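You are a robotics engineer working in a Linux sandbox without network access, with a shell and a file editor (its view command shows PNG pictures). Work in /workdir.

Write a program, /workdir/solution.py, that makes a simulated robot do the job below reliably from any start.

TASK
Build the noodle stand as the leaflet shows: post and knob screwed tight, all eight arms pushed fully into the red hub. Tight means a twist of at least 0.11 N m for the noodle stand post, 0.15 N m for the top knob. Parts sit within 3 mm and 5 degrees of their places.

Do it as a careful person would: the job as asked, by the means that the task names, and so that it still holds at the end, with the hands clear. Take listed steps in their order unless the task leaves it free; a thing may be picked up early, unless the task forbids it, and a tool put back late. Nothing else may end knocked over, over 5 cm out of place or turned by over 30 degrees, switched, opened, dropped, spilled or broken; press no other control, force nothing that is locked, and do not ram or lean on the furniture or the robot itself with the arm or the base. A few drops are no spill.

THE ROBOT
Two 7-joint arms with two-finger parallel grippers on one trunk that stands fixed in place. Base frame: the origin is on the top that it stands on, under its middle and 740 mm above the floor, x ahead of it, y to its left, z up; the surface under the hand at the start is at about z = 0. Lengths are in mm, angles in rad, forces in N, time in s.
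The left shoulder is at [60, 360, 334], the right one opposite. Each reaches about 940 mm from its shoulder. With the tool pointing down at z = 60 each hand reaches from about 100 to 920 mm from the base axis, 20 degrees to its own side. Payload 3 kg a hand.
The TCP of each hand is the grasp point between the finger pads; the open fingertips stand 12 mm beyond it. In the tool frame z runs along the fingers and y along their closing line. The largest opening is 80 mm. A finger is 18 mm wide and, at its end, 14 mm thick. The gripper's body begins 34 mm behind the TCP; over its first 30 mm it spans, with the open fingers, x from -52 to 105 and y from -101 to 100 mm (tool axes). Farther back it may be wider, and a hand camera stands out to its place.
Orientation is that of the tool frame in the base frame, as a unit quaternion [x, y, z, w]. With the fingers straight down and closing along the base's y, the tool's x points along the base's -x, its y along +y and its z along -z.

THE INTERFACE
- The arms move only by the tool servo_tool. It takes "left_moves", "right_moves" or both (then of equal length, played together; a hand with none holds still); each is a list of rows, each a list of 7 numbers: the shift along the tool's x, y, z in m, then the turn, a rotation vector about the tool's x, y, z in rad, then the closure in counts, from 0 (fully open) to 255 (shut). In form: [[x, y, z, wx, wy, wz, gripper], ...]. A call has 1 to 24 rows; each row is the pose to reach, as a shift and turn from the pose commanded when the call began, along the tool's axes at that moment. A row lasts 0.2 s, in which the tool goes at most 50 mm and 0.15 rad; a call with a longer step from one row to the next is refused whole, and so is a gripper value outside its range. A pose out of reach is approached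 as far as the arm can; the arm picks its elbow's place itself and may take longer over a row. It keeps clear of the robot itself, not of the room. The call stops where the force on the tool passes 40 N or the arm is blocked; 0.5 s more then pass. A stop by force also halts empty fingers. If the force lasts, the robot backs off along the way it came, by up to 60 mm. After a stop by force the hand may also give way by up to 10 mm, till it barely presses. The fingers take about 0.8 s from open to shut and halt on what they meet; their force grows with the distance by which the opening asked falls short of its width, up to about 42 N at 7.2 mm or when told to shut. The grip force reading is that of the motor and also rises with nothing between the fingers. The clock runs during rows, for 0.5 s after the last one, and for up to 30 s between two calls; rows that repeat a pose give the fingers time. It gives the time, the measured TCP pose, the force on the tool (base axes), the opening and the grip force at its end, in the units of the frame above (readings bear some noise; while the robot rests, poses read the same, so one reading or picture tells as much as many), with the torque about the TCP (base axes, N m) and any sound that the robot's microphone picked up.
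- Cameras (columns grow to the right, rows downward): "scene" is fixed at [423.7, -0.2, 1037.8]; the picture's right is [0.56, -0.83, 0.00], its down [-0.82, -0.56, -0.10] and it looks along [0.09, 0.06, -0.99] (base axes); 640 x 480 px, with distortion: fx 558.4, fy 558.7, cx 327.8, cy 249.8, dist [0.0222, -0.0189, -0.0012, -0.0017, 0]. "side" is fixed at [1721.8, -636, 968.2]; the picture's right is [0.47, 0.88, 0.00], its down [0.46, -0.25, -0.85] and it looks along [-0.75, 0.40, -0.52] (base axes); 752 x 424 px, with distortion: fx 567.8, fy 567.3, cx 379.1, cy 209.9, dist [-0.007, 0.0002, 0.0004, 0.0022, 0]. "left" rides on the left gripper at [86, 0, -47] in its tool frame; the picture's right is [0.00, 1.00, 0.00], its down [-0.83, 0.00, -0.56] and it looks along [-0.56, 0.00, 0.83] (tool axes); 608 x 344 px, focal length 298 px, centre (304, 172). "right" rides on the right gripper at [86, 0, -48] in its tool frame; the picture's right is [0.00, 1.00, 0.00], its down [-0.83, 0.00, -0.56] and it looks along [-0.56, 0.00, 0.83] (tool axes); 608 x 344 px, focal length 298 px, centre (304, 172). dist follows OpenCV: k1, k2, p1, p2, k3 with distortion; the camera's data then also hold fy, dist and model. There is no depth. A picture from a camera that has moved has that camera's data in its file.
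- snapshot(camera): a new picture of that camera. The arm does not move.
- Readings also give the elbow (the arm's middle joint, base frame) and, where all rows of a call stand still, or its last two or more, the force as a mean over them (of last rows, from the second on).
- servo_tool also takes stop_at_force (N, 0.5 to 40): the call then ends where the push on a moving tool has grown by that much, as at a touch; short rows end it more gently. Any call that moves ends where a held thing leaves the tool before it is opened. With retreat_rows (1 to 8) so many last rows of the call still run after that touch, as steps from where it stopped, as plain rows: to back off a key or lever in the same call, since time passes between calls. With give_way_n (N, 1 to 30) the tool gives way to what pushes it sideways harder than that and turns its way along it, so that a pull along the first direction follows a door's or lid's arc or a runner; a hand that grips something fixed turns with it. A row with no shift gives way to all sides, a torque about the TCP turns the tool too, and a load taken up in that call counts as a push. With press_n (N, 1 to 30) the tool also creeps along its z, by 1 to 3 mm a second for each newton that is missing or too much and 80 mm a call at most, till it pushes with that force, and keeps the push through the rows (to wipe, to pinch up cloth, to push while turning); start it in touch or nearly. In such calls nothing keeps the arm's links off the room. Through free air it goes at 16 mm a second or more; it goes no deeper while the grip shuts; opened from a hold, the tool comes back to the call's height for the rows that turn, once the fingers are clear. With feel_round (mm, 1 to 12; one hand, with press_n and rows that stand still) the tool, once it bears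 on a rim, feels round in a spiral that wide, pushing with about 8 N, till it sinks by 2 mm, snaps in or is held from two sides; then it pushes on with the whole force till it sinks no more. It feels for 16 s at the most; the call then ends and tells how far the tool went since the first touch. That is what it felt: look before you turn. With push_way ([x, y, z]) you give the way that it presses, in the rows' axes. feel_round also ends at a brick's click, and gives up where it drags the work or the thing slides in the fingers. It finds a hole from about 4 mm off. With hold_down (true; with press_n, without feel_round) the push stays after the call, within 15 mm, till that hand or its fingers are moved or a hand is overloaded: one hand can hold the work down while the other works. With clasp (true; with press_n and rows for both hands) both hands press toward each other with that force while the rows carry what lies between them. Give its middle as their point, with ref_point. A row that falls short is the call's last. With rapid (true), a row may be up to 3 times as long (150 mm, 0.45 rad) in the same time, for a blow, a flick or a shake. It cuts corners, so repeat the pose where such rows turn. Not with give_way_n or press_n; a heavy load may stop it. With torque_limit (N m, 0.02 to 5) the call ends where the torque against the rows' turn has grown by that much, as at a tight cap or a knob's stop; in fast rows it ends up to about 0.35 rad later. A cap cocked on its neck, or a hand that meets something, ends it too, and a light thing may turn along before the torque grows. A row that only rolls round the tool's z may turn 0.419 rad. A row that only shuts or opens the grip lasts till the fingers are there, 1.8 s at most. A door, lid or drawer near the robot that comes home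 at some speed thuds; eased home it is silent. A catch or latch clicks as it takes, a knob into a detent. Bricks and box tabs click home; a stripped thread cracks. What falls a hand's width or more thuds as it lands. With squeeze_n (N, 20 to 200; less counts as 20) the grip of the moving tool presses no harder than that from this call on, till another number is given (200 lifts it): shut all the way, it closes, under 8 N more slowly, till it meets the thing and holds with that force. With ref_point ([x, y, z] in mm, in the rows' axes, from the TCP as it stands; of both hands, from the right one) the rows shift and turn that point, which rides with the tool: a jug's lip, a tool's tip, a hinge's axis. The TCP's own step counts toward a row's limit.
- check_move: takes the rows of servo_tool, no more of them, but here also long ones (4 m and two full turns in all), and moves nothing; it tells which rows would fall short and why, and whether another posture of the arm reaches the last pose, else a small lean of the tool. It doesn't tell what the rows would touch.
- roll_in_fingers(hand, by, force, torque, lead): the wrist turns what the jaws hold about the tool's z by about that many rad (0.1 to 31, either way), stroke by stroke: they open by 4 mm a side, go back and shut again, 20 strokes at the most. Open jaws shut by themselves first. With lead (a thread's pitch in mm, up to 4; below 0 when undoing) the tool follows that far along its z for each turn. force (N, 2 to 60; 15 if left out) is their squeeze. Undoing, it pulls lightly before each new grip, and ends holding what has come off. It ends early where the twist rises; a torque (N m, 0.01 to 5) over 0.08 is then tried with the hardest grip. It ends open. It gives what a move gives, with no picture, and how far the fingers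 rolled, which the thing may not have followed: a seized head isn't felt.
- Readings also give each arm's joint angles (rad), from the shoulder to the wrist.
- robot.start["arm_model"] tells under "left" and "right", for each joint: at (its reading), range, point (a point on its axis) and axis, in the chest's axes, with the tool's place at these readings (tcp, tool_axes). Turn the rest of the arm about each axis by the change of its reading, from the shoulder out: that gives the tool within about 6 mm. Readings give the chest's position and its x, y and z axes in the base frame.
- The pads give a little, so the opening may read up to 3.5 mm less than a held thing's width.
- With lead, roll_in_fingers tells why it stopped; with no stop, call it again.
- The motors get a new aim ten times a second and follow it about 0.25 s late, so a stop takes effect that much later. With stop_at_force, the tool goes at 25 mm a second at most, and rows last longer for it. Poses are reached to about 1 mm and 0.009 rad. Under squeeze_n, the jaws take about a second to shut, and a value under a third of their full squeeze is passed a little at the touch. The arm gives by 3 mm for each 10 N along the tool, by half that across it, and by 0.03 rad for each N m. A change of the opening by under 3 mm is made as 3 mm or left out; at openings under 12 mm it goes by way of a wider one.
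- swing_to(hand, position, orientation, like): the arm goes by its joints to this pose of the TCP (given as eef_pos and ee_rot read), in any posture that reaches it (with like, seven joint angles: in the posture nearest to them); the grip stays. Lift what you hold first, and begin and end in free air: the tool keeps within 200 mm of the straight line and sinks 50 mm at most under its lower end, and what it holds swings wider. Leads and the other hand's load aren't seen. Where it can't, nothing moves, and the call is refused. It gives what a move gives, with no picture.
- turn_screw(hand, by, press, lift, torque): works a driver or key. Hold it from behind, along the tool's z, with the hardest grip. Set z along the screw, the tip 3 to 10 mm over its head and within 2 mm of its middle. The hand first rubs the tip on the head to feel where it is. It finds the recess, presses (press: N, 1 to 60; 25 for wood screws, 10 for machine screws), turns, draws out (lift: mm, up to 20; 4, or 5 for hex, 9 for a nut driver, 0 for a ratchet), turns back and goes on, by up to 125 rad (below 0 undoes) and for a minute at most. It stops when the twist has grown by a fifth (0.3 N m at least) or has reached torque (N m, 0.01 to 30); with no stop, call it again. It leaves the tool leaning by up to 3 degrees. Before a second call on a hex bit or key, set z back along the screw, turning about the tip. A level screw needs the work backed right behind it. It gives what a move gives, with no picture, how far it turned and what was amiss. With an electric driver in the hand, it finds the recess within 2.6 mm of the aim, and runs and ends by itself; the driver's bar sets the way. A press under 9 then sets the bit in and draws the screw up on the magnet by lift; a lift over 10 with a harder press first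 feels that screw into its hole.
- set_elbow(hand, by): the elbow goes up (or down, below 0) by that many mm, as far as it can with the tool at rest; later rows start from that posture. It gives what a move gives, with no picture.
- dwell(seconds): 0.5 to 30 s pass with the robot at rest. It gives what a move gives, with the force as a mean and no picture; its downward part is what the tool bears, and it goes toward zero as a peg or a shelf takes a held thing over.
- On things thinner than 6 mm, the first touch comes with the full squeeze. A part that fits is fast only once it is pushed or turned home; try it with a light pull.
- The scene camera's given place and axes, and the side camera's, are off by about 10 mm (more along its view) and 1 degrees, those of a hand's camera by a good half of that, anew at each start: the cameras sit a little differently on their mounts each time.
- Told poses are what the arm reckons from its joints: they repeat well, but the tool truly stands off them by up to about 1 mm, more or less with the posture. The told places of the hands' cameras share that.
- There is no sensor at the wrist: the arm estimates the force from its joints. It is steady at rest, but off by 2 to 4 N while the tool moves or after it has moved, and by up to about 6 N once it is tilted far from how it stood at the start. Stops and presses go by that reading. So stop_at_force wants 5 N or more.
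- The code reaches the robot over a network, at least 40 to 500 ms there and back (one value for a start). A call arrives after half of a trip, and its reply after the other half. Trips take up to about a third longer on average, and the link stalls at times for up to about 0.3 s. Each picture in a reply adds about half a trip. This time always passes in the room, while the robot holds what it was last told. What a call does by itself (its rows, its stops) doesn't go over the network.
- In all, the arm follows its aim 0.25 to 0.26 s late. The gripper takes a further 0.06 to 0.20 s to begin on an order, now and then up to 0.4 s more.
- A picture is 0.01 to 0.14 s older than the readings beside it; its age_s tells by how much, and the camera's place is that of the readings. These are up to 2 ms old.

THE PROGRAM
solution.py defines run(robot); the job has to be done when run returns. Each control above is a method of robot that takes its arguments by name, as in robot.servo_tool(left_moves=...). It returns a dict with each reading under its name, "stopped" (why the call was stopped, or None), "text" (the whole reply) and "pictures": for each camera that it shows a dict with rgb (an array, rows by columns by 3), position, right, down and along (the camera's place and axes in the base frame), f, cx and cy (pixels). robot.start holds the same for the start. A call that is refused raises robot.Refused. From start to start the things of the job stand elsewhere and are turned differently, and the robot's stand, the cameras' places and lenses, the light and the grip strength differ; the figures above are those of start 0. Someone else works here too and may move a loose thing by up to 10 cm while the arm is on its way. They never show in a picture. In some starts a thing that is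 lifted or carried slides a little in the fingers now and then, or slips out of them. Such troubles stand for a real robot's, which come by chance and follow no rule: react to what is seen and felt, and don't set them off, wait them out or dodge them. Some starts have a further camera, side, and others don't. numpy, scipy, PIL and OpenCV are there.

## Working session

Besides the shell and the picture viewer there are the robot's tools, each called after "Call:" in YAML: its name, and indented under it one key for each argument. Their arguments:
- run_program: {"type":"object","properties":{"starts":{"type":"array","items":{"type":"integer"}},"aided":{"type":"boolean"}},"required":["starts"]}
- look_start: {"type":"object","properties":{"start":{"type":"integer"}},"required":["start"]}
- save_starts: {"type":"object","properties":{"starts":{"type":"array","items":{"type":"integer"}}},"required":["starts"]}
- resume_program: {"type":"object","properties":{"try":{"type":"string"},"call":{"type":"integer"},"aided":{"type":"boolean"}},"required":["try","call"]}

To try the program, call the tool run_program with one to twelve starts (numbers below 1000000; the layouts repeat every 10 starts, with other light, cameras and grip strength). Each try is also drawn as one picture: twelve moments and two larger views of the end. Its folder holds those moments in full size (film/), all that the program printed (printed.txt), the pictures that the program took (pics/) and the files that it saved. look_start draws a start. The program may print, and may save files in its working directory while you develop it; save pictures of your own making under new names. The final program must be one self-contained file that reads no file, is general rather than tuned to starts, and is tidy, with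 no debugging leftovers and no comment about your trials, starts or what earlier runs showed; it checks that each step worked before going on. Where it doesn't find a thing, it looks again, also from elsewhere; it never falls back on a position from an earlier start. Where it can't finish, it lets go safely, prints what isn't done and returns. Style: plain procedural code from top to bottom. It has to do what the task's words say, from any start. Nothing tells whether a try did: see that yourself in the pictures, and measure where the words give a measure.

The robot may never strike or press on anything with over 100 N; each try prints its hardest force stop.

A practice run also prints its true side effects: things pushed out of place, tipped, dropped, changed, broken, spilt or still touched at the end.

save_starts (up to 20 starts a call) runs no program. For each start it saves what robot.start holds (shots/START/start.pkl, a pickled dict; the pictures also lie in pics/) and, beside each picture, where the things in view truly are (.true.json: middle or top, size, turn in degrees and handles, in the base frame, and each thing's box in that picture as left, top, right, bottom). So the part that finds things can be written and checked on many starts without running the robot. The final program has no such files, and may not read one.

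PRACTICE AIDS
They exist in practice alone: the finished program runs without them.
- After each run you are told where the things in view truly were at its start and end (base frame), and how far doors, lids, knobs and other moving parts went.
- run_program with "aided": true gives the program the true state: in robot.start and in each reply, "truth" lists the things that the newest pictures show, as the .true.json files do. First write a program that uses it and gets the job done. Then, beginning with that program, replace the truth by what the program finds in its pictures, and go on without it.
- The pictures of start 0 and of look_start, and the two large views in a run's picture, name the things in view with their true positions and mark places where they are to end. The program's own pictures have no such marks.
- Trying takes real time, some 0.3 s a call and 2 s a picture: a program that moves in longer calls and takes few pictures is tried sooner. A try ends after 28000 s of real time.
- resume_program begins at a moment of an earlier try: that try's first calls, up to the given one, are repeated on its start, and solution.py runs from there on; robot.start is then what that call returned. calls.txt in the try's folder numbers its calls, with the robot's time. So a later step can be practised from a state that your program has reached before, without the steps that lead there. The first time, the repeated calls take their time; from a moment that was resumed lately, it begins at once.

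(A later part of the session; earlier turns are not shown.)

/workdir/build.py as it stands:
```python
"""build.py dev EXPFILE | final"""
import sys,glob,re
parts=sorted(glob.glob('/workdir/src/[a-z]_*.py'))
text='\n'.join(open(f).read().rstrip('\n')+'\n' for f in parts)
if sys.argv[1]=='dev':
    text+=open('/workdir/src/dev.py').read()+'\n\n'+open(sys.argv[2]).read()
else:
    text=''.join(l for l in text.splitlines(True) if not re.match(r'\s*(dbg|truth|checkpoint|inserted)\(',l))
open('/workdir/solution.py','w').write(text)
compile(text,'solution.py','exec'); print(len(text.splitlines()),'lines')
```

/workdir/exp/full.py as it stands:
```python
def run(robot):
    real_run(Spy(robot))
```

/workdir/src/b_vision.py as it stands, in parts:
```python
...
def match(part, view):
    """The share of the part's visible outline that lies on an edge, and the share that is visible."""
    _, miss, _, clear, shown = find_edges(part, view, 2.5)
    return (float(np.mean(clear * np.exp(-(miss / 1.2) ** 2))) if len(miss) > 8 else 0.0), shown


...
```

Call:
run_program:
  starts: [60,61,62,63,64,65,66,67,68,69]
  aided: false

```text
start 60: the program ran to its end; ended at 1447 s after 971 calls; force stops 0; side effects: none; picture: runs/049_start60/film.png
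truly, at the start (base frame, mm): noodle stand foot middle [434.0, -7.0, 20.0], turned 112.0 degrees; arm hub middle [242.0, 79.0, 22.0], turned 135.0 degrees; drying arm middle [695.0, -112.0, 23.0], turned 48.0 degrees; drying arm middle [666.0, -143.0, 23.0], turned 48.0 degrees; drying arm middle [638.0, -174.0, 23.0], turned 48.0 degrees; drying arm middle [610.0, -205.0, 23.0], turned 48.0 degrees; drying arm middle [332.0, 263.0, 23.0], turned -135.0 degrees; drying arm middle [302.0, 233.0, 23.0], turned -135.0 degrees; drying arm middle [273.0, 204.0, 23.0], turned -135.0 degrees; drying arm middle [243.0, 174.0, 23.0], turned -135.0 degrees; noodle stand post middle [575.0, -256.0, 30.0], turned 48.0 degrees; top knob middle [166.0, 183.0, 28.0], turned -173.0 degrees; left noodle board middle [626.0, -193.0, 13.0], turned 138.0 degrees; noodle stand leaflet middle [234.0, -226.0, 133.0], turned 123.0 degrees; right noodle board middle [254.0, 191.0, 11.0], turned 135.0 degrees
truly, at the end (base frame, mm): noodle stand foot middle [433.0, -7.0, 20.0], turned 111.0 degrees; arm hub middle [432.0, -6.0, 199.0], turned -134.0 degrees; drying arm middle [501.0, -72.0, 196.0], turned 36.0 degrees; drying arm middle [366.0, -75.0, 196.0], turned -55.0 degrees; drying arm middle [499.0, 62.0, 196.0], turned 125.0 degrees; drying arm middle [364.0, 60.0, 196.0], turned -144.0 degrees; drying arm middle [528.0, -4.0, 196.0], turned -78.0 degrees; drying arm middle [434.0, -101.0, 196.0], turned -168.0 degrees; drying arm middle [337.0, -7.0, 196.0], turned 101.0 degrees; drying arm middle [430.0, 89.0, 196.0], turned 12.0 degrees; noodle stand post middle [433.0, -7.0, 126.0], turned -136.0 degrees; top knob middle [433.0, -7.0, 231.0], turned -88.0 degrees;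 small yellow t-shirt middle [528.0, -574.0, 38.0], its own corners (two of the hem, then the upper outer ends) [[519.0, -566.0, 27.0], [523.0, -589.0, 5.0], [585.0, -548.0, 5.0], [499.0, -661.0, 7.0]], the middle of its top edge [566.0, -622.0, 5.0], 18% lying open; ironing basket middle [536.0, -577.0, 23.0], turned -135.0 degrees
the stand is built

start 61: the program ran to its end; ended at 1286 s after 938 calls; force stops 0; side effects: none; picture: runs/049_start61/film.png
truly, at the start (base frame, mm): noodle stand foot middle [466.0, 20.0, 20.0], turned -125.0 degrees; arm hub middle [204.0, 63.0, 22.0], turned -148.0 degrees; drying arm middle [694.0, -102.0, 23.0], turned 48.0 degrees; drying arm middle [666.0, -133.0, 23.0], turned 48.0 degrees; drying arm middle [638.0, -164.0, 23.0], turned 48.0 degrees; drying arm middle [610.0, -195.0, 23.0], turned 48.0 degrees; drying arm middle [328.0, 257.0, 23.0], turned -136.0 degrees; drying arm middle [298.0, 227.0, 23.0], turned -136.0 degrees; drying arm middle [268.0, 198.0, 23.0], turned -136.0 degrees; drying arm middle [238.0, 168.0, 23.0], turned -136.0 degrees; noodle stand post middle [576.0, -247.0, 30.0], turned 48.0 degrees; top knob middle [117.0, 148.0, 28.0], turned -59.0 degrees; noodle stand leaflet middle [344.0, -260.0, 133.0], turned 134.0 degrees; left noodle board middle [626.0, -183.0, 13.0], turned 138.0 degrees; right noodle board middle [250.0, 185.0, 11.0], turned 134.0 degrees
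truly, at the end (base frame, mm): noodle stand foot middle [463.0, 20.0, 20.0], turned -78.0 degrees; arm hub middle [462.0, 21.0, 199.0], turned 6.0 degrees; drying arm middle [389.0, 81.0, 196.0], turned -140.0 degrees; drying arm middle [402.0, -53.0, 196.0], turned -50.0 degrees; drying arm middle [522.0, 95.0, 196.0], turned 131.0 degrees; drying arm middle [536.0, -40.0, 196.0], turned 40.0 degrees; drying arm middle [367.0, 11.0, 196.0], turned 107.0 degrees; drying arm middle [557.0, 31.0, 196.0], turned -73.0 degrees; drying arm middle [472.0, -74.0, 196.0], turned -164.0 degrees; drying arm middle [452.0, 116.0, 196.0], turned 17.0 degrees; noodle stand post middle [463.0, 20.0, 126.0], turned -83.0 degrees; top knob middle [463.0, 20.0, 231.0], turned 102.0 degrees; small yellow t-shirt middle [528.0, -574.0, 38.0], its own corners (two of the hem, then the upper outer ends) [[519.0, -566.0, 27.0], [523.0, -589.0, 5.0], [585.0, -548.0, 5.0], [499.0, -661.0, 7.0]], the middle of its top edge [566.0, -622.0, 5.0], 18% lying open; ironing basket middle [536.0, -577.0, 23.0], turned -135.0 degrees; noodle stand leaflet middle [344.0, -260.0, 133.0], turned 134.0 degrees
the stand is built

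start 62: the program ran to its end; ended at 1077 s after 798 calls; force stops 0; side effects: none; picture: runs/049_start62/film.png
truly, at the start (base frame, mm): noodle stand foot middle [572.0, -128.0, 20.0], turned 12.0 degrees; arm hub middle [404.0, 126.0, 22.0], turned 178.0 degrees; drying arm middle [627.0, -393.0, 23.0], turned -1.0 degrees; drying arm middle [585.0, -392.0, 23.0], turned -1.0 degrees; drying arm middle [543.0, -391.0, 23.0], turned -1.0 degrees; drying arm middle [501.0, -390.0, 23.0], turned -1.0 degrees; drying arm middle [619.0, 148.0, 23.0], turned -180.0 degrees; drying arm middle [577.0, 148.0, 23.0], turned -180.0 degrees; drying arm middle [535.0, 148.0, 23.0], turned -180.0 degrees; drying arm middle [493.0, 148.0, 23.0], turned -180.0 degrees; noodle stand post middle [440.0, -398.0, 30.0], turned -1.0 degrees; top knob middle [418.0, 270.0, 28.0], turned -94.0 degrees; left noodle board middle [521.0, -394.0, 13.0], turned 89.0 degrees; right noodle board middle [513.0, 152.0, 11.0], turned 90.0 degrees; noodle stand leaflet middle [218.0, -46.0, 133.0], turned 94.0 degrees
truly, at the end (base frame, mm): noodle stand foot middle [573.0, -131.0, 20.0], turned -25.0 degrees; arm hub middle [573.0, -132.0, 199.0], turned -124.0 degrees; drying arm middle [667.0, -113.0, 196.0], turned 91.0 degrees; drying arm middle [554.0, -38.0, 196.0], turned -179.0 degrees; drying arm middle [480.0, -151.0, 196.0], turned -89.0 degrees; drying arm middle [592.0, -225.0, 196.0], turned 1.0 degrees; drying arm middle [652.0, -184.0, 196.0], turned 67.0 degrees; drying arm middle [493.0, -79.0, 196.0], turned -113.0 degrees; drying arm middle [520.0, -211.0, 196.0], turned -23.0 degrees; drying arm middle [626.0, -52.0, 196.0], turned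 157.0 degrees; noodle stand post middle [573.0, -131.0, 126.0], turned -171.0 degrees; top knob middle [573.0, -131.0, 231.0], turned 79.0 degrees; left noodle board middle [523.0, -395.0, 13.0], turned 89.0 degrees; small yellow t-shirt middle [167.0, -579.0, 38.0], its own corners (two of the hem, then the upper outer ends) [[167.0, -568.0, 27.0], [153.0, -586.0, 5.0], [226.0, -602.0, 5.0], [85.0, -620.0, 7.0]], the middle of its top edge [160.0, -641.0, 5.0], 18% lying open; ironing basket middle [170.0, -587.0, 23.0], turned -180.0 degrees
setback: the arm does not go into the hole
the stand is built

start 63: the program ran to its end; ended at 1171 s after 766 calls; force stops 0; side effects: none; picture: runs/049_start63/film.png
truly, at the start (base frame, mm): noodle stand foot middle [475.0, -120.0, 20.0], turned 82.0 degrees; arm hub middle [427.0, 85.0, 22.0], turned 90.0 degrees; drying arm middle [609.0, -372.0, 23.0], turned 2.0 degrees; drying arm middle [567.0, -374.0, 23.0], turned 2.0 degrees; drying arm middle [525.0, -375.0, 23.0], turned 2.0 degrees; drying arm middle [483.0, -376.0, 23.0], turned 2.0 degrees; drying arm middle [621.0, 151.0, 23.0], turned 180.0 degrees; drying arm middle [579.0, 151.0, 23.0], turned 180.0 degrees; drying arm middle [537.0, 151.0, 23.0], turned 180.0 degrees; drying arm middle [495.0, 151.0, 23.0], turned 180.0 degrees; noodle stand post middle [422.0, -387.0, 30.0], turned 2.0 degrees; top knob middle [409.0, 176.0, 28.0], turned 72.0 degrees; right noodle board middle [515.0, 155.0, 11.0], turned 90.0 degrees; left noodle board middle [503.0, -380.0, 13.0], turned 92.0 degrees
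truly, at the end (base frame, mm): noodle stand foot middle [474.0, -120.0, 20.0], turned 20.0 degrees; arm hub middle [473.0, -120.0, 199.0], turned 122.0 degrees; drying arm middle [566.0, -142.0, 196.0], turned 66.0 degrees; drying arm middle [451.0, -212.0, 196.0], turned -24.0 degrees; drying arm middle [380.0, -97.0, 196.0], turned -114.0 degrees; drying arm middle [495.0, -27.0, 196.0], turned 156.0 degrees; drying arm middle [554.0, -70.0, 196.0], turned 132.0 degrees; drying arm middle [524.0, -200.0, 196.0], turned 43.0 degrees; drying arm middle [392.0, -170.0, 196.0], turned -48.0 degrees; drying arm middle [422.0, -39.0, 196.0], turned -137.0 degrees; noodle stand post middle [474.0, -120.0, 126.0], turned 159.0 degrees; top knob middle [474.0, -120.0, 231.0], turned -144.0 degrees; left noodle board middle [503.0, -380.0, 13.0], turned 92.0 degrees; small yellow t-shirt middle [167.0, -579.0, 38.0], its own corners (two of the hem, then the upper outer ends) [[167.0, -568.0, 27.0], [153.0, -586.0, 5.0], [226.0, -602.0, 5.0], [85.0, -620.0, 7.0]], the middle of its top edge [160.0, -641.0, 5.0], 18% lying open; ironing basket middle [170.0, -587.0, 23.0], turned -180.0 degrees
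the stand is built

start 64: the program ran to its end; ended at 1162 s after 801 calls; force stops 0; side effects: none; picture: runs/049_start64/film.png
truly, at the start (base frame, mm): noodle stand foot middle [488.0, -119.0, 20.0], turned -86.0 degrees; arm hub middle [397.0, 48.0, 22.0], turned -140.0 degrees; drying arm middle [618.0, -361.0, 23.0], turned 5.0 degrees; drying arm middle [576.0, -364.0, 23.0], turned 5.0 degrees; drying arm middle [534.0, -367.0, 23.0], turned 5.0 degrees; drying arm middle [492.0, -371.0, 23.0], turned 5.0 degrees; drying arm middle [621.0, 151.0, 23.0], turned 180.0 degrees; drying arm middle [579.0, 151.0, 23.0], turned 180.0 degrees; drying arm middle [537.0, 151.0, 23.0], turned 180.0 degrees; drying arm middle [495.0, 151.0, 23.0], turned 180.0 degrees; noodle stand post middle [432.0, -385.0, 30.0], turned 5.0 degrees; top knob middle [321.0, 201.0, 19.0], turned 171.0 degrees; right noodle board middle [515.0, 155.0, 11.0], turned 90.0 degrees; left noodle board middle [512.0, -373.0, 13.0], turned 95.0 degrees
truly, at the end (base frame, mm): noodle stand foot middle [489.0, -118.0, 20.0], turned 162.0 degrees; arm hub middle [488.0, -118.0, 199.0], turned -150.0 degrees; drying arm middle [581.0, -142.0, 196.0], turned 64.0 degrees; drying arm middle [463.0, -210.0, 196.0], turned -26.0 degrees; drying arm middle [396.0, -93.0, 196.0], turned -116.0 degrees; drying arm middle [513.0, -26.0, 196.0], turned 154.0 degrees; drying arm middle [571.0, -70.0, 196.0], turned 131.0 degrees; drying arm middle [536.0, -200.0, 196.0], turned 41.0 degrees; drying arm middle [406.0, -166.0, 196.0], turned -49.0 degrees; drying arm middle [440.0, -36.0, 196.0], turned -139.0 degrees; noodle stand post middle [489.0, -118.0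, 126.0], turned 108.0 degrees; top knob middle [489.0, -118.0, 231.0], turned -26.0 degrees; left noodle board middle [515.0, -373.0, 13.0], turned 95.0 degrees; small yellow t-shirt middle [167.0, -579.0, 38.0], its own corners (two of the hem, then the upper outer ends) [[167.0, -568.0, 27.0], [153.0, -586.0, 5.0], [226.0, -602.0, 5.0], [85.0, -620.0, 7.0]], the middle of its top edge [160.0, -641.0, 5.0], 18% lying open; ironing basket middle [170.0, -587.0, 23.0], turned -180.0 degrees
the stand is built

start 65: the program ran to its end; ended at 1296 s after 756 calls; force stops 0; side effects: none; picture: runs/049_start65/film.png
truly, at the start (base frame, mm): noodle stand foot middle [508.0, -111.0, 20.0], turned 106.0 degrees; arm hub middle [346.0, 123.0, 22.0], turned 93.0 degrees; drying arm middle [571.0, -371.0, 23.0], turned 0.0 degrees; drying arm middle [529.0, -371.0, 23.0], turned 0.0 degrees; drying arm middle [487.0, -371.0, 23.0], turned 0.0 degrees; drying arm middle [445.0, -371.0, 23.0], turned 0.0 degrees; drying arm middle [571.0, 151.0, 23.0], turned -180.0 degrees; drying arm middle [529.0, 151.0, 23.0], turned -180.0 degrees; drying arm middle [487.0, 151.0, 23.0], turned -180.0 degrees; drying arm middle [445.0, 151.0, 23.0], turned -180.0 degrees; noodle stand post middle [384.0, -380.0, 30.0], turned 0.0 degrees; top knob middle [389.0, 232.0, 28.0], turned -155.0 degrees; left noodle board middle [465.0, -375.0, 13.0], turned 90.0 degrees; right noodle board middle [465.0, 155.0, 11.0], turned 90.0 degrees
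truly, at the end (base frame, mm): noodle stand foot middle [510.0, -112.0, 20.0], turned 42.0 degrees; arm hub middle [509.0, -112.0, 199.0], turned 123.0 degrees; drying arm middle [490.0, -205.0, 196.0], turned -23.0 degrees; drying arm middle [528.0, -18.0, 196.0], turned 158.0 degrees; drying arm middle [416.0, -92.0, 196.0], turned -113.0 degrees; drying arm middle [603.0, -131.0, 196.0], turned 67.0 degrees; drying arm middle [561.0, -192.0, 196.0], turned 43.0 degrees; drying arm middle [429.0, -163.0, 196.0], turned -47.0 degrees; drying arm middle [457.0, -32.0, 196.0], turned -136.0 degrees; drying arm middle [589.0, -59.0, 196.0], turned 134.0 degrees; noodle stand post middle [510.0, -112.0, 126.0], turned 158.0 degrees; top knob middle [510.0, -112.0, 231.0], turned -7.0 degrees; left noodle board middle [468.0, -375.0, 13.0], turned 90.0 degrees; small yellow t-shirt middle [117.0, -579.0, 38.0], its own corners (two of the hem, then the upper outer ends) [[117.0, -568.0, 27.0], [103.0, -586.0, 5.0], [176.0, -602.0, 5.0], [35.0, -620.0, 7.0]], the middle of its top edge [110.0, -641.0, 5.0], 18% lying open; ironing basket middle [120.0, -587.0, 23.0], turned -180.0 degrees
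the stand is built

start 66: the program ran to its end; ended at 1148 s after 776 calls; force stops 0; side effects: none; picture: runs/049_start66/film.png
truly, at the start (base frame, mm): noodle stand foot middle [501.0, -105.0, 20.0], turned -107.0 degrees; arm hub middle [437.0, 129.0, 22.0], turned -88.0 degrees; drying arm middle [620.0, -393.0, 23.0], turned -4.0 degrees; drying arm middle [578.0, -390.0, 23.0], turned -4.0 degrees; drying arm middle [536.0, -387.0, 23.0], turned -4.0 degrees; drying arm middle [494.0, -384.0, 23.0], turned -4.0 degrees; drying arm middle [621.0, 151.0, 23.0], turned 180.0 degrees; drying arm middle [579.0, 151.0, 23.0], turned 180.0 degrees; drying arm middle [537.0, 151.0, 23.0], turned 180.0 degrees; drying arm middle [495.0, 151.0, 23.0], turned 180.0 degrees; noodle stand post middle [433.0, -389.0, 30.0], turned -4.0 degrees; top knob middle [449.0, 223.0, 28.0], turned 4.0 degrees; left noodle board middle [514.0, -389.0, 13.0], turned 86.0 degrees; right noodle board middle [515.0, 155.0, 11.0], turned 90.0 degrees; noodle stand leaflet middle [210.0, -11.0, 133.0], turned 87.0 degrees
truly, at the end (base frame, mm): noodle stand foot middle [499.0, -105.0, 20.0], turned 180.0 degrees; arm hub middle [499.0, -105.0, 199.0], turned -60.0 degrees; drying arm middle [591.0, -130.0, 196.0], turned 64.0 degrees; drying arm middle [474.0, -197.0, 196.0], turned 175.0 degrees; drying arm middle [407.0, -79.0, 196.0], turned -117.0 degrees; drying arm middle [525.0, -13.0, 196.0], turned 153.0 degrees; drying arm middle [581.0, -57.0, 196.0], turned 131.0 degrees; drying arm middle [546.0, -188.0, 196.0], turned 40.0 degrees; drying arm middle [416.0, -152.0, 196.0], turned -49.0 degrees; drying arm middle [452.0, -22.0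, 196.0], turned -139.0 degrees; noodle stand post middle [499.0, -105.0, 126.0], turned 150.0 degrees; top knob middle [499.0, -105.0, 231.0], turned 152.0 degrees; left noodle board middle [512.0, -389.0, 13.0], turned 86.0 degrees; small yellow t-shirt middle [167.0, -580.0, 38.0], its own corners (two of the hem, then the upper outer ends) [[166.0, -568.0, 27.0], [153.0, -586.0, 5.0], [226.0, -602.0, 5.0], [85.0, -620.0, 7.0]], the middle of its top edge [160.0, -641.0, 5.0], 18% lying open; ironing basket middle [170.0, -587.0, 23.0], turned 180.0 degrees
the stand is built

start 67: the program ran to its end; ended at 1054 s after 767 calls; force stops 0; side effects: none; picture: runs/049_start67/film.png
truly, at the start (base frame, mm): noodle stand foot middle [523.0, -104.0, 20.0], turned -174.0 degrees; arm hub middle [390.0, 76.0, 22.0], turned -111.0 degrees; drying arm middle [626.0, -380.0, 23.0], turned -3.0 degrees; drying arm middle [584.0, -379.0, 23.0], turned -3.0 degrees; drying arm middle [542.0, -377.0, 23.0], turned -3.0 degrees; drying arm middle [500.0, -375.0, 23.0], turned -3.0 degrees; drying arm middle [618.0, 152.0, 23.0], turned 179.0 degrees; drying arm middle [576.0, 152.0, 23.0], turned 179.0 degrees; drying arm middle [534.0, 153.0, 23.0], turned 179.0 degrees; drying arm middle [492.0, 154.0, 23.0], turned 179.0 degrees; noodle stand post middle [439.0, -381.0, 30.0], turned -3.0 degrees; top knob middle [430.0, 238.0, 28.0], turned 9.0 degrees; right noodle board middle [513.0, 158.0, 11.0], turned 89.0 degrees; left noodle board middle [520.0, -380.0, 13.0], turned 87.0 degrees
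truly, at the end (base frame, mm): noodle stand foot middle [523.0, -104.0, 20.0], turned 128.0 degrees; arm hub middle [522.0, -104.0, 199.0], turned -52.0 degrees; drying arm middle [617.0, -116.0, 196.0], turned 72.0 degrees; drying arm middle [510.0, -199.0, 196.0], turned -18.0 degrees; drying arm middle [428.0, -93.0, 196.0], turned -108.0 degrees; drying arm middle [535.0, -9.0, 196.0], turned 162.0 degrees; drying arm middle [597.0, -45.0, 196.0], turned 139.0 degrees; drying arm middle [581.0, -179.0, 196.0], turned 49.0 degrees; drying arm middle [464.0, -29.0, 196.0], turned -131.0 degrees; drying arm middle [448.0, -163.0, 196.0], turned -41.0 degrees; noodle stand post middle [523.0, -104.0, 126.0], turned 167.0 degrees; top knob middle [523.0, -104.0, 231.0], turned 164.0 degrees; left noodle board middle [519.0, -380.0, 13.0], turned 87.0 degrees; small yellow t-shirt middle [167.0, -580.0, 38.0], its own corners (two of the hem, then the upper outer ends) [[166.0, -568.0, 27.0], [153.0, -586.0, 5.0], [226.0, -602.0, 5.0], [85.0, -620.0, 7.0]], the middle of its top edge [160.0, -641.0, 5.0], 18% lying open; ironing basket middle [170.0, -587.0, 23.0], turned 180.0 degrees
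the stand is built

start 68: the program ran to its end; ended at 1066 s after 809 calls; force stops 0; side effects: none; picture: runs/049_start68/film.png
truly, at the start (base frame, mm): noodle stand foot middle [572.0, -128.0, 20.0], turned 1.0 degrees; arm hub middle [430.0, -10.0, 22.0], turned -52.0 degrees; drying arm middle [625.0, -430.0, 23.0], turned -2.0 degrees; drying arm middle [583.0, -428.0, 23.0], turned -2.0 degrees; drying arm middle [541.0, -427.0, 23.0], turned -2.0 degrees; drying arm middle [499.0, -425.0, 23.0], turned -2.0 degrees; drying arm middle [621.0, 101.0, 23.0], turned 180.0 degrees; drying arm middle [579.0, 101.0, 23.0], turned 180.0 degrees; drying arm middle [537.0, 101.0, 23.0], turned 180.0 degrees; drying arm middle [495.0, 101.0, 23.0], turned 180.0 degrees; noodle stand post middle [438.0, -432.0, 30.0], turned -2.0 degrees; top knob middle [674.0, 152.0, 19.0], turned -26.0 degrees; right noodle board middle [515.0, 105.0, 11.0], turned 90.0 degrees; left noodle board middle [519.0, -430.0, 13.0], turned 88.0 degrees
truly, at the end (base frame, mm): noodle stand foot middle [572.0, -132.0, 20.0], turned -52.0 degrees; arm hub middle [572.0, -132.0, 199.0], turned 10.0 degrees; drying arm middle [666.0, -117.0, 196.0], turned 89.0 degrees; drying arm middle [478.0, -148.0, 196.0], turned -91.0 degrees; drying arm middle [555.0, -38.0, 196.0], turned 179.0 degrees; drying arm middle [588.0, -226.0, 196.0], turned -1.0 degrees; drying arm middle [650.0, -187.0, 196.0], turned 66.0 degrees; drying arm middle [494.0, -78.0, 196.0], turned -114.0 degrees; drying arm middle [517.0, -210.0, 196.0], turned -25.0 degrees; drying arm middle [628.0, -55.0, 196.0], turned 155.0 degrees; noodle stand post middle [572.0, -132.0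, 126.0], turned 171.0 degrees; top knob middle [572.0, -132.0, 231.0], turned 150.0 degrees; left noodle board middle [519.0, -430.0, 13.0], turned 88.0 degrees; small yellow t-shirt middle [167.0, -629.0, 38.0], its own corners (two of the hem, then the upper outer ends) [[167.0, -618.0, 27.0], [153.0, -636.0, 5.0], [226.0, -652.0, 5.0], [85.0, -670.0, 7.0]], the middle of its top edge [160.0, -691.0, 5.0], 18% lying open; ironing basket middle [170.0, -637.0, 23.0], turned -180.0 degrees
the stand is built

start 69: the program ran to its end; ended at 1111 s after 766 calls; force stops 1, the hardest at 40 N; side effects: none; picture: runs/049_start69/film.png
truly, at the start (base frame, mm): noodle stand foot middle [582.0, -100.0, 20.0], turned 108.0 degrees; arm hub middle [437.0, 113.0, 22.0], turned 75.0 degrees; drying arm middle [621.0, -371.0, 23.0], turned 0.0 degrees; drying arm middle [579.0, -371.0, 23.0], turned 0.0 degrees; drying arm middle [537.0, -371.0, 23.0], turned 0.0 degrees; drying arm middle [495.0, -371.0, 23.0], turned 0.0 degrees; drying arm middle [621.0, 151.0, 23.0], turned -180.0 degrees; drying arm middle [579.0, 151.0, 23.0], turned -180.0 degrees; drying arm middle [537.0, 151.0, 23.0], turned -180.0 degrees; drying arm middle [495.0, 151.0, 23.0], turned -180.0 degrees; noodle stand post middle [434.0, -380.0, 30.0], turned 0.0 degrees; top knob middle [455.0, 219.0, 28.0], turned 100.0 degrees; left noodle board middle [515.0, -375.0, 13.0], turned 90.0 degrees; right noodle board middle [515.0, 155.0, 11.0], turned 90.0 degrees; noodle stand leaflet middle [221.0, -41.0, 133.0], turned 103.0 degrees
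truly, at the end (base frame, mm): noodle stand foot middle [581.0, -102.0, 20.0], turned 66.0 degrees; arm hub middle [581.0, -102.0, 199.0], turned 143.0 degrees; drying arm middle [594.0, -197.0, 196.0], turned -3.0 degrees; drying arm middle [567.0, -8.0, 196.0], turned 177.0 degrees; drying arm middle [486.0, -116.0, 196.0], turned -93.0 degrees; drying arm middle [675.0, -88.0, 196.0], turned 88.0 degrees; drying arm middle [524.0, -179.0, 196.0], turned -26.0 degrees; drying arm middle [504.0, -46.0, 196.0], turned -116.0 degrees; drying arm middle [657.0, -159.0, 196.0], turned 64.0 degrees; drying arm middle [638.0, -26.0, 196.0], turned 154.0 degrees; noodle stand post middle [581.0, -102.0, 126.0], turned -174.0 degrees; top knob middle [581.0, -102.0, 231.0], turned -81.0 degrees; left noodle board middle [515.0, -375.0, 13.0], turned 90.0 degrees; small yellow t-shirt middle [167.0, -579.0, 38.0], its own corners (two of the hem, then the upper outer ends) [[167.0, -568.0, 27.0], [153.0, -586.0, 5.0], [226.0, -602.0, 5.0], [85.0, -620.0, 7.0]], the middle of its top edge [160.0, -641.0, 5.0], 18% lying open; ironing basket middle [170.0, -587.0, 23.0], turned -180.0 degrees
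the stand is built
```

View /workdir/runs/049_start69/film.png

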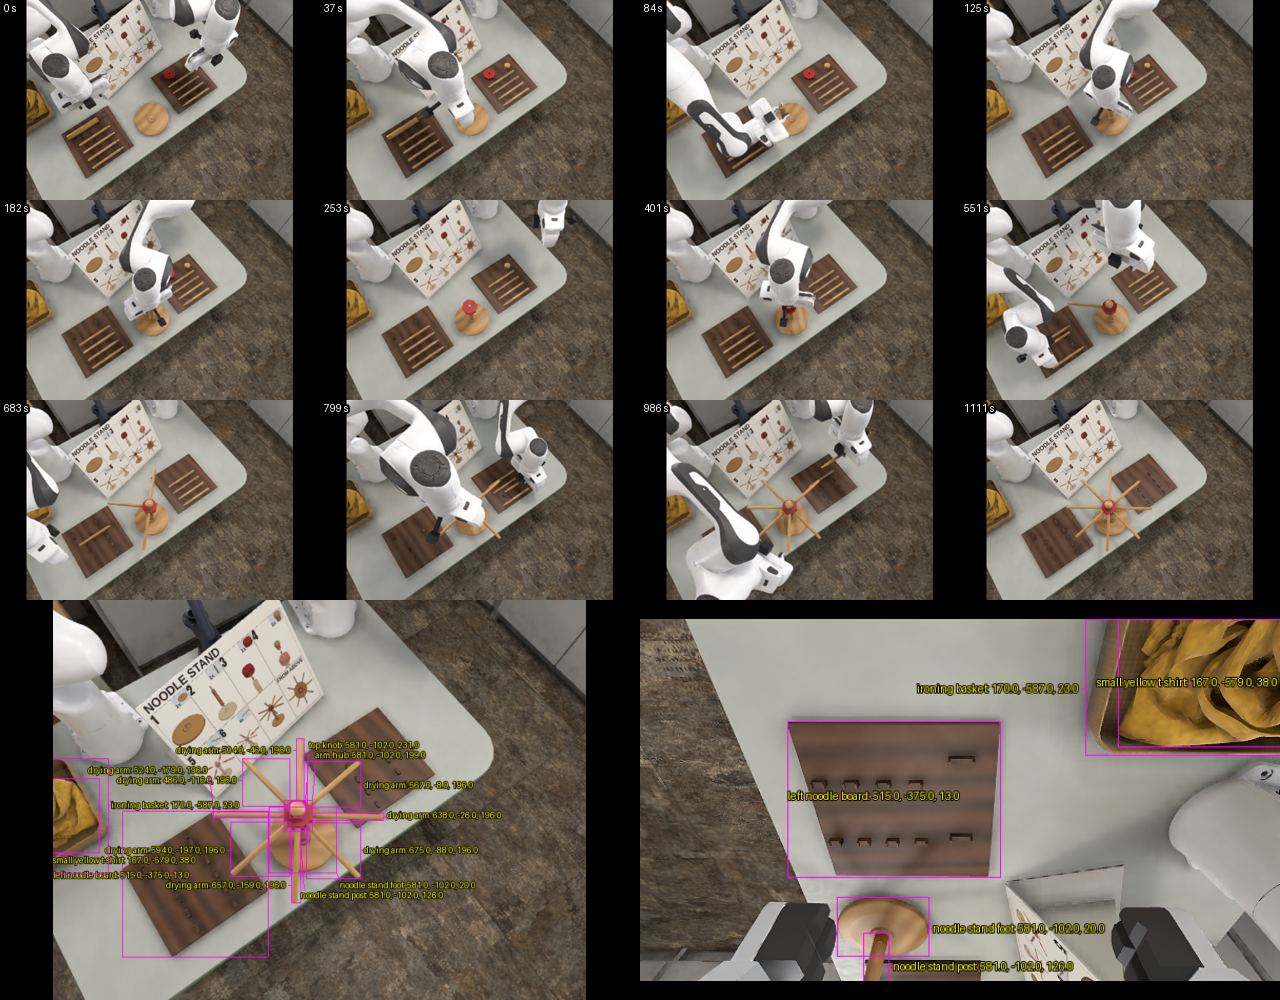

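```bash
cd /workdir; ls runs/049_start69; ls runs/049_start69/film; grep -vE "^[0-9]+ [0-9.]+ s (servo_tool|snapshot|swing_to|check_move)$" runs/049_start69/calls.txt | head; python3 - <<'E'
import numpy as np
D={60:((432,-6),[(501,-72),(366,-75),(499,62),(364,60),(528,-4),(434,-101),(337,-7),(430,89)]),
61:((462,21),[(389,81),(402,-53),(522,95),(536,-40),(367,11),(557,31),(472,-74),(452,116)]),
62:((573,-132),[(667,-113),(554,-38),(480,-151),(592,-225),(652,-184),(493,-79),(520,-211),(626,-52)]),
63:((473,-120),[(566,-142),(451,-212),(380,-97),(495,-27),(554,-70),(524,-200),(392,-170),(422,-39)]),
64:((488,-118),[(581,-142),(463,-210),(396,-93),(513,-26),(571,-70),(536,-200),(406,-166),(440,-36)]),
65:((509,-112),[(490,-205),(528,-18),(416,-92),(603,-131),(561,-192),(429,-163),(457,-32),(589,-59)]),
66:((499,-105),[(591,-130),(474,-197),(407,-79),(525,-13),(581,-57),(546,-188),(416,-152),(452,-22)]),
67:((522,-104),[(617,-116),(510,-199),(428,-93),(535,-9),(597,-45),(581,-179),(464,-29),(448,-163)]),
68:((572,-132),[(666,-117),(478,-148),(555,-38),(588,-226),(650,-187),(494,-78),(517,-210),(628,-55)]),
69:((581,-102),[(594,-197),(567,-8),(486,-116),(675,-88),(524,-179),(504,-46),(657,-159),(638,-26)])}
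for s,(c,a) in D.items():
    a=np.array(a,float); d=a-np.array(c); r=np.hypot(*d.T); az=np.sort(np.degrees(np.arctan2(d[:,1],d[:,0])))
    print(s,'r',r.min().round(1),r.max().round(1),'gaps',np.diff(np.r_[az,az[0]+360]).round(0))
E
```

```text
calls.txt
film
film.png
pics
printed.txt
solution.py
00_0s.png
01_37s.png
02_84s.png
03_125s.png
04_182s.png
05_253s.png
06_401s.png
07_551s.png
08_683s.png
09_799s.png
10_986s.png
11_1111s.png
60 r 94.8 96.0 gaps [46. 45. 45. 45. 44. 46. 45. 45.]
61 r 94.5 95.9 gaps [45. 45. 44. 46. 45. 45. 45. 45.]
62 r 94.6 96.0 gaps [45. 45. 45. 45. 45. 45. 45. 45.]
63 r 94.6 95.8 gaps [45. 46. 44. 45. 45. 46. 44. 46.]
64 r 95.0 96.0 gaps [44. 46. 45. 45. 45. 46. 44. 46.]
65 r 94.9 96.0 gaps [46. 45. 46. 45. 45. 44. 45. 45.]
66 r 95.0 95.6 gaps [45. 45. 45. 46. 44. 45. 45. 45.]
67 r 94.6 95.9 gaps [44. 45. 45. 45. 44. 46. 46. 45.]
68 r 94.9 95.5 gaps [45. 45. 45. 44. 45. 46. 45. 44.]
69 r 95.0 96.0 gaps [45. 44. 45. 45. 45. 45. 46. 44.]
```

```bash
cd /workdir && cp solution.py final_v1.py && python3 build.py dev exp/full.py
```

```text
1673 lines
```

Call:
run_program:
  starts: [69]
  aided: true

```text
start 69: the program ran to its end; ended at 1116 s after 768 calls; force stops 0; side effects: none; picture: runs/050_start69/film.png
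truly, at the start (base frame, mm): noodle stand foot middle [582.0, -100.0, 20.0], turned 108.0 degrees; arm hub middle [437.0, 113.0, 22.0], turned 75.0 degrees; drying arm middle [621.0, -371.0, 23.0], turned 0.0 degrees; drying arm middle [579.0, -371.0, 23.0], turned 0.0 degrees; drying arm middle [537.0, -371.0, 23.0], turned 0.0 degrees; drying arm middle [495.0, -371.0, 23.0], turned 0.0 degrees; drying arm middle [621.0, 151.0, 23.0], turned -180.0 degrees; drying arm middle [579.0, 151.0, 23.0], turned -180.0 degrees; drying arm middle [537.0, 151.0, 23.0], turned -180.0 degrees; drying arm middle [495.0, 151.0, 23.0], turned -180.0 degrees; noodle stand post middle [434.0, -380.0, 30.0], turned 0.0 degrees; top knob middle [455.0, 219.0, 28.0], turned 100.0 degrees; left noodle board middle [515.0, -375.0, 13.0], turned 90.0 degrees; right noodle board middle [515.0, 155.0, 11.0], turned 90.0 degrees; noodle stand leaflet middle [221.0, -41.0, 133.0], turned 103.0 degrees
truly, at the end (base frame, mm): noodle stand foot middle [581.0, -102.0, 20.0], turned 70.0 degrees; arm hub middle [582.0, -103.0, 199.0], turned 144.0 degrees; drying arm middle [597.0, -197.0, 196.0], turned -1.0 degrees; drying arm middle [567.0, -8.0, 196.0], turned 178.0 degrees; drying arm middle [488.0, -118.0, 196.0], turned -92.0 degrees; drying arm middle [676.0, -87.0, 196.0], turned 88.0 degrees; drying arm middle [527.0, -180.0, 196.0], turned -25.0 degrees; drying arm middle [504.0, -47.0, 196.0], turned -115.0 degrees; drying arm middle [660.0, -158.0, 196.0], turned 65.0 degrees; drying arm middle [637.0, -25.0, 196.0], turned 155.0 degrees; noodle stand post middle [581.0, -102.0, 126.0], turned -170.0 degrees; top knob middle [581.0, -102.0, 231.0], turned -78.0 degrees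; left noodle board middle [516.0, -375.0, 13.0], turned 90.0 degrees; small yellow t-shirt middle [167.0, -579.0, 38.0], its own corners (two of the hem, then the upper outer ends) [[167.0, -568.0, 27.0], [153.0, -586.0, 5.0], [226.0, -602.0, 5.0], [85.0, -620.0, 7.0]], the middle of its top edge [160.0, -641.0, 5.0], 18% lying open; ironing basket middle [170.0, -587.0, 23.0], turned -180.0 degrees
the stand is built
```

```bash
cd /workdir && cp final_v1.py solution.py && cat > forces.py <<'E'
import sys,re,glob,numpy as np
for d in sorted(sum([glob.glob('/workdir/runs/'+a+'*') for a in sys.argv[1:]],[])):
    try: L=open(d+'/log.txt').read().split('\n')
    except: continue
    out=[]
    for i,l in enumerate(L):
        m=re.search(r' F\[([^\]]*)\]',l)
        if m:
            f=np.linalg.norm(eval('['+m.group(1)+']'))
            nxt=next((x.split()[1] for x in L[i+1:i+6] if x.startswith('@') and 'EDGE' not in x and 'REL' not in x),'')
            out.append((f,l.split()[0],nxt,'STOP' if 'passed its' in l else ''))
    out.sort(reverse=True)
    print(d.split('/')[-1],' '.join(f'{f:.0f}@{c}:{n}{s}' for f,c,n,s in out[:6]))
E
python3 forces.py 047 048 050; diff <(cut -d' ' -f4 runs/049_start69/calls.txt) <(cut -d' ' -f4 runs/050_start69/calls.txt)
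```

```text
047_start32 28@217:twist 28@400:twist 27@196:twist 27@224:twist 26@387:twist 26@394:twist
047_start40 17@98:twist 16@91:twist 15@104:twist 15@90:twist 13@84:twist 13@83:twist
047_start41 21@124:twist 18@104:twist 17@111:twist 17@118:twist 17@97:twist 16@83:twist
047_start43 18@117:twist 16@104:twist 16@111:twist 14@97:twist 12@83:twist 12@90:twist
047_start44 23@222:twist 23@194:twist 22@229:twist 22@236:twist 22@181:twist 22@201:twist
047_start45 31@203:twist 29@197:twist 25@223:twist 24@191:twist 23@206: 23@118:twist
048_start32 15@113:twist 15@120:twist 14@133:twist 13@684:push 12@127:twist 12@139:twist
048_start47 16@90:twist 16@83:twist 16@103:twist 15@97:twist 14@192:twist 13@109:twist
048_start48 15@98:twist 15@91:twist 15@104:twist 15@110:twist 14@84:twist 9@456:push
048_start49 17@90:twist 15@104:twist 15@97:twist 12@116:twist 12@96:twist 11@110:twist
048_start50 13@84:twist 13@98:twist 12@110:twist 12@104:twist 11@91:twist 11@186:twist
048_start51 15@108:twist 14@89:twist 14@82:twist 14@96:twist 13@102:twist 10@198:twist
048_start52 16@91:twist 15@104:twist 15@98:twist 14@110:twist 14@84:twist 12@90:twist
048_start53 16@85:twist 13@105:twist 13@92:twist 13@99:twist 12@551:push 11@111:twist
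050_start69 15@91:twist 15@98:twist 14@84:twist 14@104:twist 13@110:twist 10@97:twist
243d242
< servo_tool
353a353,357
> servo_tool
> snapshot
> servo_tool
> snapshot
> servo_tool
430d433
< servo_tool
554d556
< servo_tool
629d630
< servo_tool
687a689
> servo_tool
```

```bash
cd /workdir && awk '/^   (17[0-9]|18[0-9]|19[0-9]|20[0-9]) /||/^@(17|18|19|20)[0-9] /' runs/047_start45/log.txt | sed -e 's/ q[-0-9.,]*//' | cut -c1-230; sed -n 170,245p runs/049_start69/calls.txt | awk '{printf "%s:%.1f%s ", $1, $2-p, substr($4,1,2); p=$2} END{print ""}';  sed -n 170,245p runs/050_start69/calls.txt | awk '{printf "%s:%.1f%s ", $1, $2-p, substr($4,1,2); p=$2} END{print ""}'
```

```text
   170 319.1 l1 [508.7, -111.9, 193.5] F[1.2, 1.6, 8.5] T[-0.44, 0.06, -0.03] w37.2  | 
   171 320.3 l1 [508.7, -111.5, 193.6] F[2.2, -0.7, 8.3] T[-0.39, 0.32, -0.09] w25.2  | 
   172 322.6 l8 [508.9, -111.7, 193.3] F[-1.2, 5.2, 21.3] T[-0.57, 0.11, 0.12] w25.2 {'press_n': 20.757142857142856} | 
   173 324.0 l1 [508.8, -111.2, 193.5] F[0.5, 2.9, -1.0] T[-0.45, 0.16, 0.08] w37.2  | 
@173 twist 0.040 193.500 20.757
   174 324.8 l1 [508.3, -111.5, 193.4] F[1.4, 0.0, 10.4] T[-0.24, 0.27, -0.01] w37.2  | 
   175 327.9 l12 [508.6, -111.4, 194.3] F[-0.4, 1.5, 8.9] T[-0.3, 0.21, 0.08] w37.2  | 
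   176 328.7 l1 [508.9, -111.6, 194.3] F[-3.4, 3.6, 9.5] T[-0.38, -0.02, 0.09] w37.2  | 
   177 329.7 l1 [508.8, -111.5, 194.3] F[-4.2, 3.4, 10.2] T[-0.37, -0.07, -0.01] w25.2  | 
   178 335.1 l24 [509.1, -111.5, 193.3] F[-0.6, 2.9, 15.2] T[-0.55, 0.21, -0.07] w25.2 {'press_n': 15.006666666666666, 'torque_limit': 0.4} | 
   179 337.4 l8 [509.0, -111.8, 193.3] F[-1.2, 3.6, 17.4] T[-0.17, 0.23, 0.03] w25.2 {'press_n': 19.006666666666668} | 
   180 338.8 l1 [509.0, -111.7, 193.4] F[0.0, 1.1, -1.4] T[-0.24, 0.23, -0.05] w37.2  | 
@180 twist 0.080 193.500 19.007
   181 339.6 l1 [508.7, -111.6, 193.3] F[1.3, 2.8, 8.2] T[-0.38, 0.12, -0.15] w37.2  | 
   182 341.1 l4 [508.8, -111.5, 193.5] F[1.0, 0.4, 11.1] T[-0.23, 0.16, -0.02] w37.2  | 
   183 341.9 l1 [508.8, -111.8, 193.5] F[0.2, 2.8, 9.8] T[-0.32, 0.17, -0.01] w37.2  | 
   184 343.1 l1 [509.0, -111.6, 193.5] F[0.5, 2.6, 7.7] T[-0.4, 0.19, -0.03] w25.2  | 
   185 345.4 l8 [509.1, -111.9, 193.4] F[-2.3, 8.1, 20.2] T[-0.38, 0.24, 0.09] w25.2 {'press_n': 21.24375} | 
   186 347.2 l1 [508.8, -111.3, 193.6] F[-1.4, 2.8, -1.2] T[-0.46, 0.17, -0.01] w37.2  | 
@186 twist 0.100 193.500 21.244
   187 348.1 l1 [508.6, -111.8, 193.5] F[2.4, 2.9, 10.9] T[-0.18, 0.41, 0.07] w37.2  | 
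   188 349.6 l4 [508.8, -111.5, 193.7] F[1.2, 4.2, 11.0] T[-0.5, 0.12, 0.13] w37.2  | 
   189 350.4 l1 [508.9, -111.5, 193.7] F[1.2, 4.2, 11.0] T[-0.51, 0.12, 0.13] w37.2  | 
   190 351.6 l1 [508.6, -111.2, 193.8] F[1.4, 3.8, 8.8] T[-0.37, 0.42, 0.29] w25.2  | 
   191 353.9 l8 [508.9, -111.5, 193.6] F[-1.5, 4.5, 23.9] T[0.04, 0.45, 0.11] w25.2 {'press_n': 23.523529411764706} | 
   192 355.3 l1 [508.9, -111.1, 193.8] F[-1.0, 1.8, -0.3] T[-0.36, 0.13, -0.14] w37.2  | 
@192 twist 0.250 193.585 23.524
   193 356.1 l1 [508.8, -111.8, 193.7] F[-0.9, 6.0, 14.5] T[-0.36, 0.03, -0.01] w37.2  | 
   194 357.6 l4 [508.9, -111.8, 193.9] F[-0.9, 3.4, 14.5] T[-0.21, 0.26, 0.14] w37.2  | 
   195 358.4 l1 [508.9, -111.6, 193.9] F[0.5, 5.5, 14.9] T[-0.44, 0.28, 0.17] w37.2  | 
   196 359.6 l1 [508.8, -111.7, 193.9] F[0.4, 4.2, 14.7] T[-0.31, 0.24, 0.02] w25.2  | 
   197 361.8 l8 [509.1, -111.9, 193.8] F[-4.0, 6.9, 27.6] T[-0.14, 0.09, 0.14] w25.2 {'press_n': 25.98888888888889} | 
   198 363.8 l1 [508.9, -111.6, 193.9] F[1.1, 1.1, -1.5] T[-0.14, 0.47, 0.06] w37.2  | 
@198 twist 0.080 193.785 25.989
   199 364.6 l1 [508.6, -111.9, 193.8] F[1.9, 2.8, 18.3] T[-0.21, 0.31, 0.08] w37.2  | 
   200 366.0 l4 [508.8, -111.9, 194.1] F[0.5, 3.2, 18.4] T[-0.43, 0.12, 0.06] w37.2  | 
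   201 366.8 l1 [508.8, -111.9, 194.1] F[0.6, 3.2, 18.2] T[-0.44, 0.12, 0.06] w37.2  | 
   202 367.9 l1 [509.1, -111.8, 194.1] F[0.4, 3.3, 19.2] T[-0.18, -0.16, 0.02] w25.2  | 
   203 370.1 l8 [509.1, -112.1, 194.0] F[-1.9, 8.5, 29.5] T[-0.29, 0.26, 0.01] w25.2 {'press_n': 28.57894736842105} | 
   204 372.0 l1 [509.0, -112.0, 194.1] F[-0.2, 0.9, -0.5] T[-0.21, 0.16, -0.01] w37.2  | 
@204 twist 0.020 193.985 28.579
   205 372.8 l1 [508.5, -112.1, 194.0] F[4.4, 0.2, 19.6] T[-0.36, 0.47, 0.09] w37.2  | 
   206 374.3 l4 [508.9, -112.0, 194.3] F[-0.1, 4.9, 22.6] T[-0.42, 0.0, 0.07] w37.2  | 
   207 375.1 l1 [509.0, -111.9, 194.3] F[-0.7, 3.4, 20.6] T[-0.36, -0.02, 0.1] w37.2  | 
   208 376.3 l1 [508.6, -111.8, 194.3] F[0.9, 2.8, 20.3] T[-0.17, 0.31, 0.06] w25.2  | 
   209 381.8 l24 [508.1, -111.8, 193.3] F[1.9, 1.9, 13.3] T[-0.53, 0.03, -0.26] w25.2 {'press_n': 17.23, 'torque_limit': 0.4} | 
170:266.5se 171:6.8sw 172:0.1sn 173:0.3sn 174:0.9se 175:0.3sn 176:1.0se 177:3.0se 178:4.8se 179:4.2se 180:1.6se 181:0.8se 182:3.7se 183:0.9se 184:2.3se 185:5.5se 186:2.1se 187:1.5se 188:0.9se 189:4.4se 190:0.9se 191:1.6se 192:5.5se 193:2.0se 194:1.5se 195:0.9se 196:3.7se 197:0.9se 198:1.6se 199:5.5se 200:2.0se 201:1.5se 202:0.9se 203:3.7se 204:0.9se 205:1.7se 206:5.5se 207:2.1se 208:1.5se 209:1.1se 210:3.6se 211:0.9se 212:1.8se 213:5.5se 214:2.1se 215:1.5se 216:0.9se 217:3.6se 218:0.9se 219:1.1se 220:5.5se 221:2.1se 222:1.4se 223:1.1se 224:3.6se 225:0.9se 226:1.8se 227:5.9se 228:2.1se 229:1.7se 230:0.9se 231:1.5se 232:0.9se 233:1.2se 234:2.1se 235:1.5se 236:0.9se 237:1.6se 238:0.9se 239:1.3se 240:2.0se 241:1.5se 242:1.1se 243:0.9se 244:1.7sw 245:0.2sn 
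170:264.8se 171:7.0sw 172:0.1sn 173:0.3sn 174:1.0se 175:0.2sn 176:0.9se 177:3.1se 178:4.8se 179:4.3se 180:1.5se 181:1.0se 182:3.7se 183:0.9se 184:1.6se 185:5.5se 186:2.0se 187:1.5se 188:0.9se 189:3.7se 190:0.9se 191:1.6se 192:5.5se 193:2.0se 194:2.0se 195:0.8se 196:3.7se 197:0.9se 198:1.6se 199:5.5se 200:2.0se 201:1.9se 202:0.9se 203:3.7se 204:0.9se 205:1.0se 206:5.5se 207:2.1se 208:1.5se 209:0.8se 210:3.7se 211:0.9se 212:2.0se 213:5.5se 214:2.1se 215:1.5se 216:0.9se 217:3.7se 218:0.8se 219:1.3se 220:5.9se 221:2.1se 222:1.5se 223:0.9se 224:3.6se 225:0.9se 226:1.6se 227:5.5se 228:2.1se 229:1.5se 230:0.9se 231:1.4se 232:0.9se 233:1.1se 234:2.1se 235:1.5se 236:0.9se 237:1.5se 238:0.8se 239:1.8se 240:2.1se 241:1.5se 242:1.1se 243:1.7sw 244:0.1sn 245:3.1sw 
```

```bash
cd /workdir && python3 - <<'E'
import difflib,re
def load(d):
    L=[l.split() for l in open(f'runs/{d}/calls.txt')]
    t=[0]+[float(l[1]) for l in L]
    return [(int(l[0]),l[3],t[i+1]-t[i]) for i,l in enumerate(L)]
a,b=load('049_start69'),load('050_start69')
log={}
for l in open('runs/050_start69/log.txt'):
    m=re.match(r'\s+(\d+) ',l)
    if m: log[int(m.group(1))]=re.sub(r' T\[[^\]]*\]| q[-0-9.,]*','',l.strip())[:150]
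# DP alignment
import numpy as np
n,m=len(a),len(b); C=np.zeros((n+1,m+1)); C[:,0]=np.arange(n+1)*1.5; C[0]=np.arange(m+1)*1.5
cost=lambda x,y:(min(abs(x[2]-y[2]),2.5) if x[1]==y[1] else 9)
for i in range(n):
    for j in range(max(0,i-15),min(m,i+15)):
        pass
C[1:,1:]=1e9
for i in range(n):
    for j in range(max(0,i-15),min(m,i+15)):
        C[i+1,j+1]=min(C[i,j]+cost(a[i],b[j]),C[i,j+1]+1.5,C[i+1,j]+1.5)
i,j=n,m; out=[]
while i and j:
    if abs(C[i,j]-C[i-1,j-1]-cost(a[i-1],b[j-1]))<1e-6:
        if abs(a[i-1][2]-b[j-1][2])>0.85: out.append(f'{a[i-1][0]} {a[i-1][2]:.1f} vs {b[j-1][2]:.1f} :: {log.get(b[j-1][0])}')
        i-=1;j-=1
    elif abs(C[i,j]-C[i-1,j]-1.5)<1e-6: out.append(f'{a[i-1][0]} {a[i-1][2]:.1f} EXTRA after :: {log.get(b[j-1][0])}'); i-=1
    else: j-=1
print('\n'.join(out[::-1]))
E
```

```text
66 2.0 vs 1.1 :: 66 98.9 r2 [577.9, -219.3, 188.0] F[0.5, 0.8, -1.5] w60.0  |
243 0.9 EXTRA after :: 242 419.2 l2 [581.4, -101.7, 316.9] F[-1.4, -0.2, -0.1] w42.2  |
429 1.1 EXTRA after :: 432 666.8 r2 [678.1, -185.0, 246.7] F[1.5, -0.7, 0.0] w39.8  |
474 1.0 vs 1.9 :: 477 729.6 r2 [747.5, -250.6, 195.7] F[-0.9, -1.5, 0.7] w10.8  |
553 1.3 EXTRA after :: 555 823.5 l2 [655.7, 3.8, 248.6] F[-1.0, -1.0, -1.5] w40.0  |
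623 2.7 vs 3.7 :: 625 919.5 l11 [662.2, 13.2, 199.7] F[2.5, -0.2, 0.7] w11.0 {'stop_at_force': 7} |
626 1.0 EXTRA after :: 627 921.6 l6 [657.3, 6.4, 200.1] F[5.2, 5.2, 0.0] w11.0  |
```

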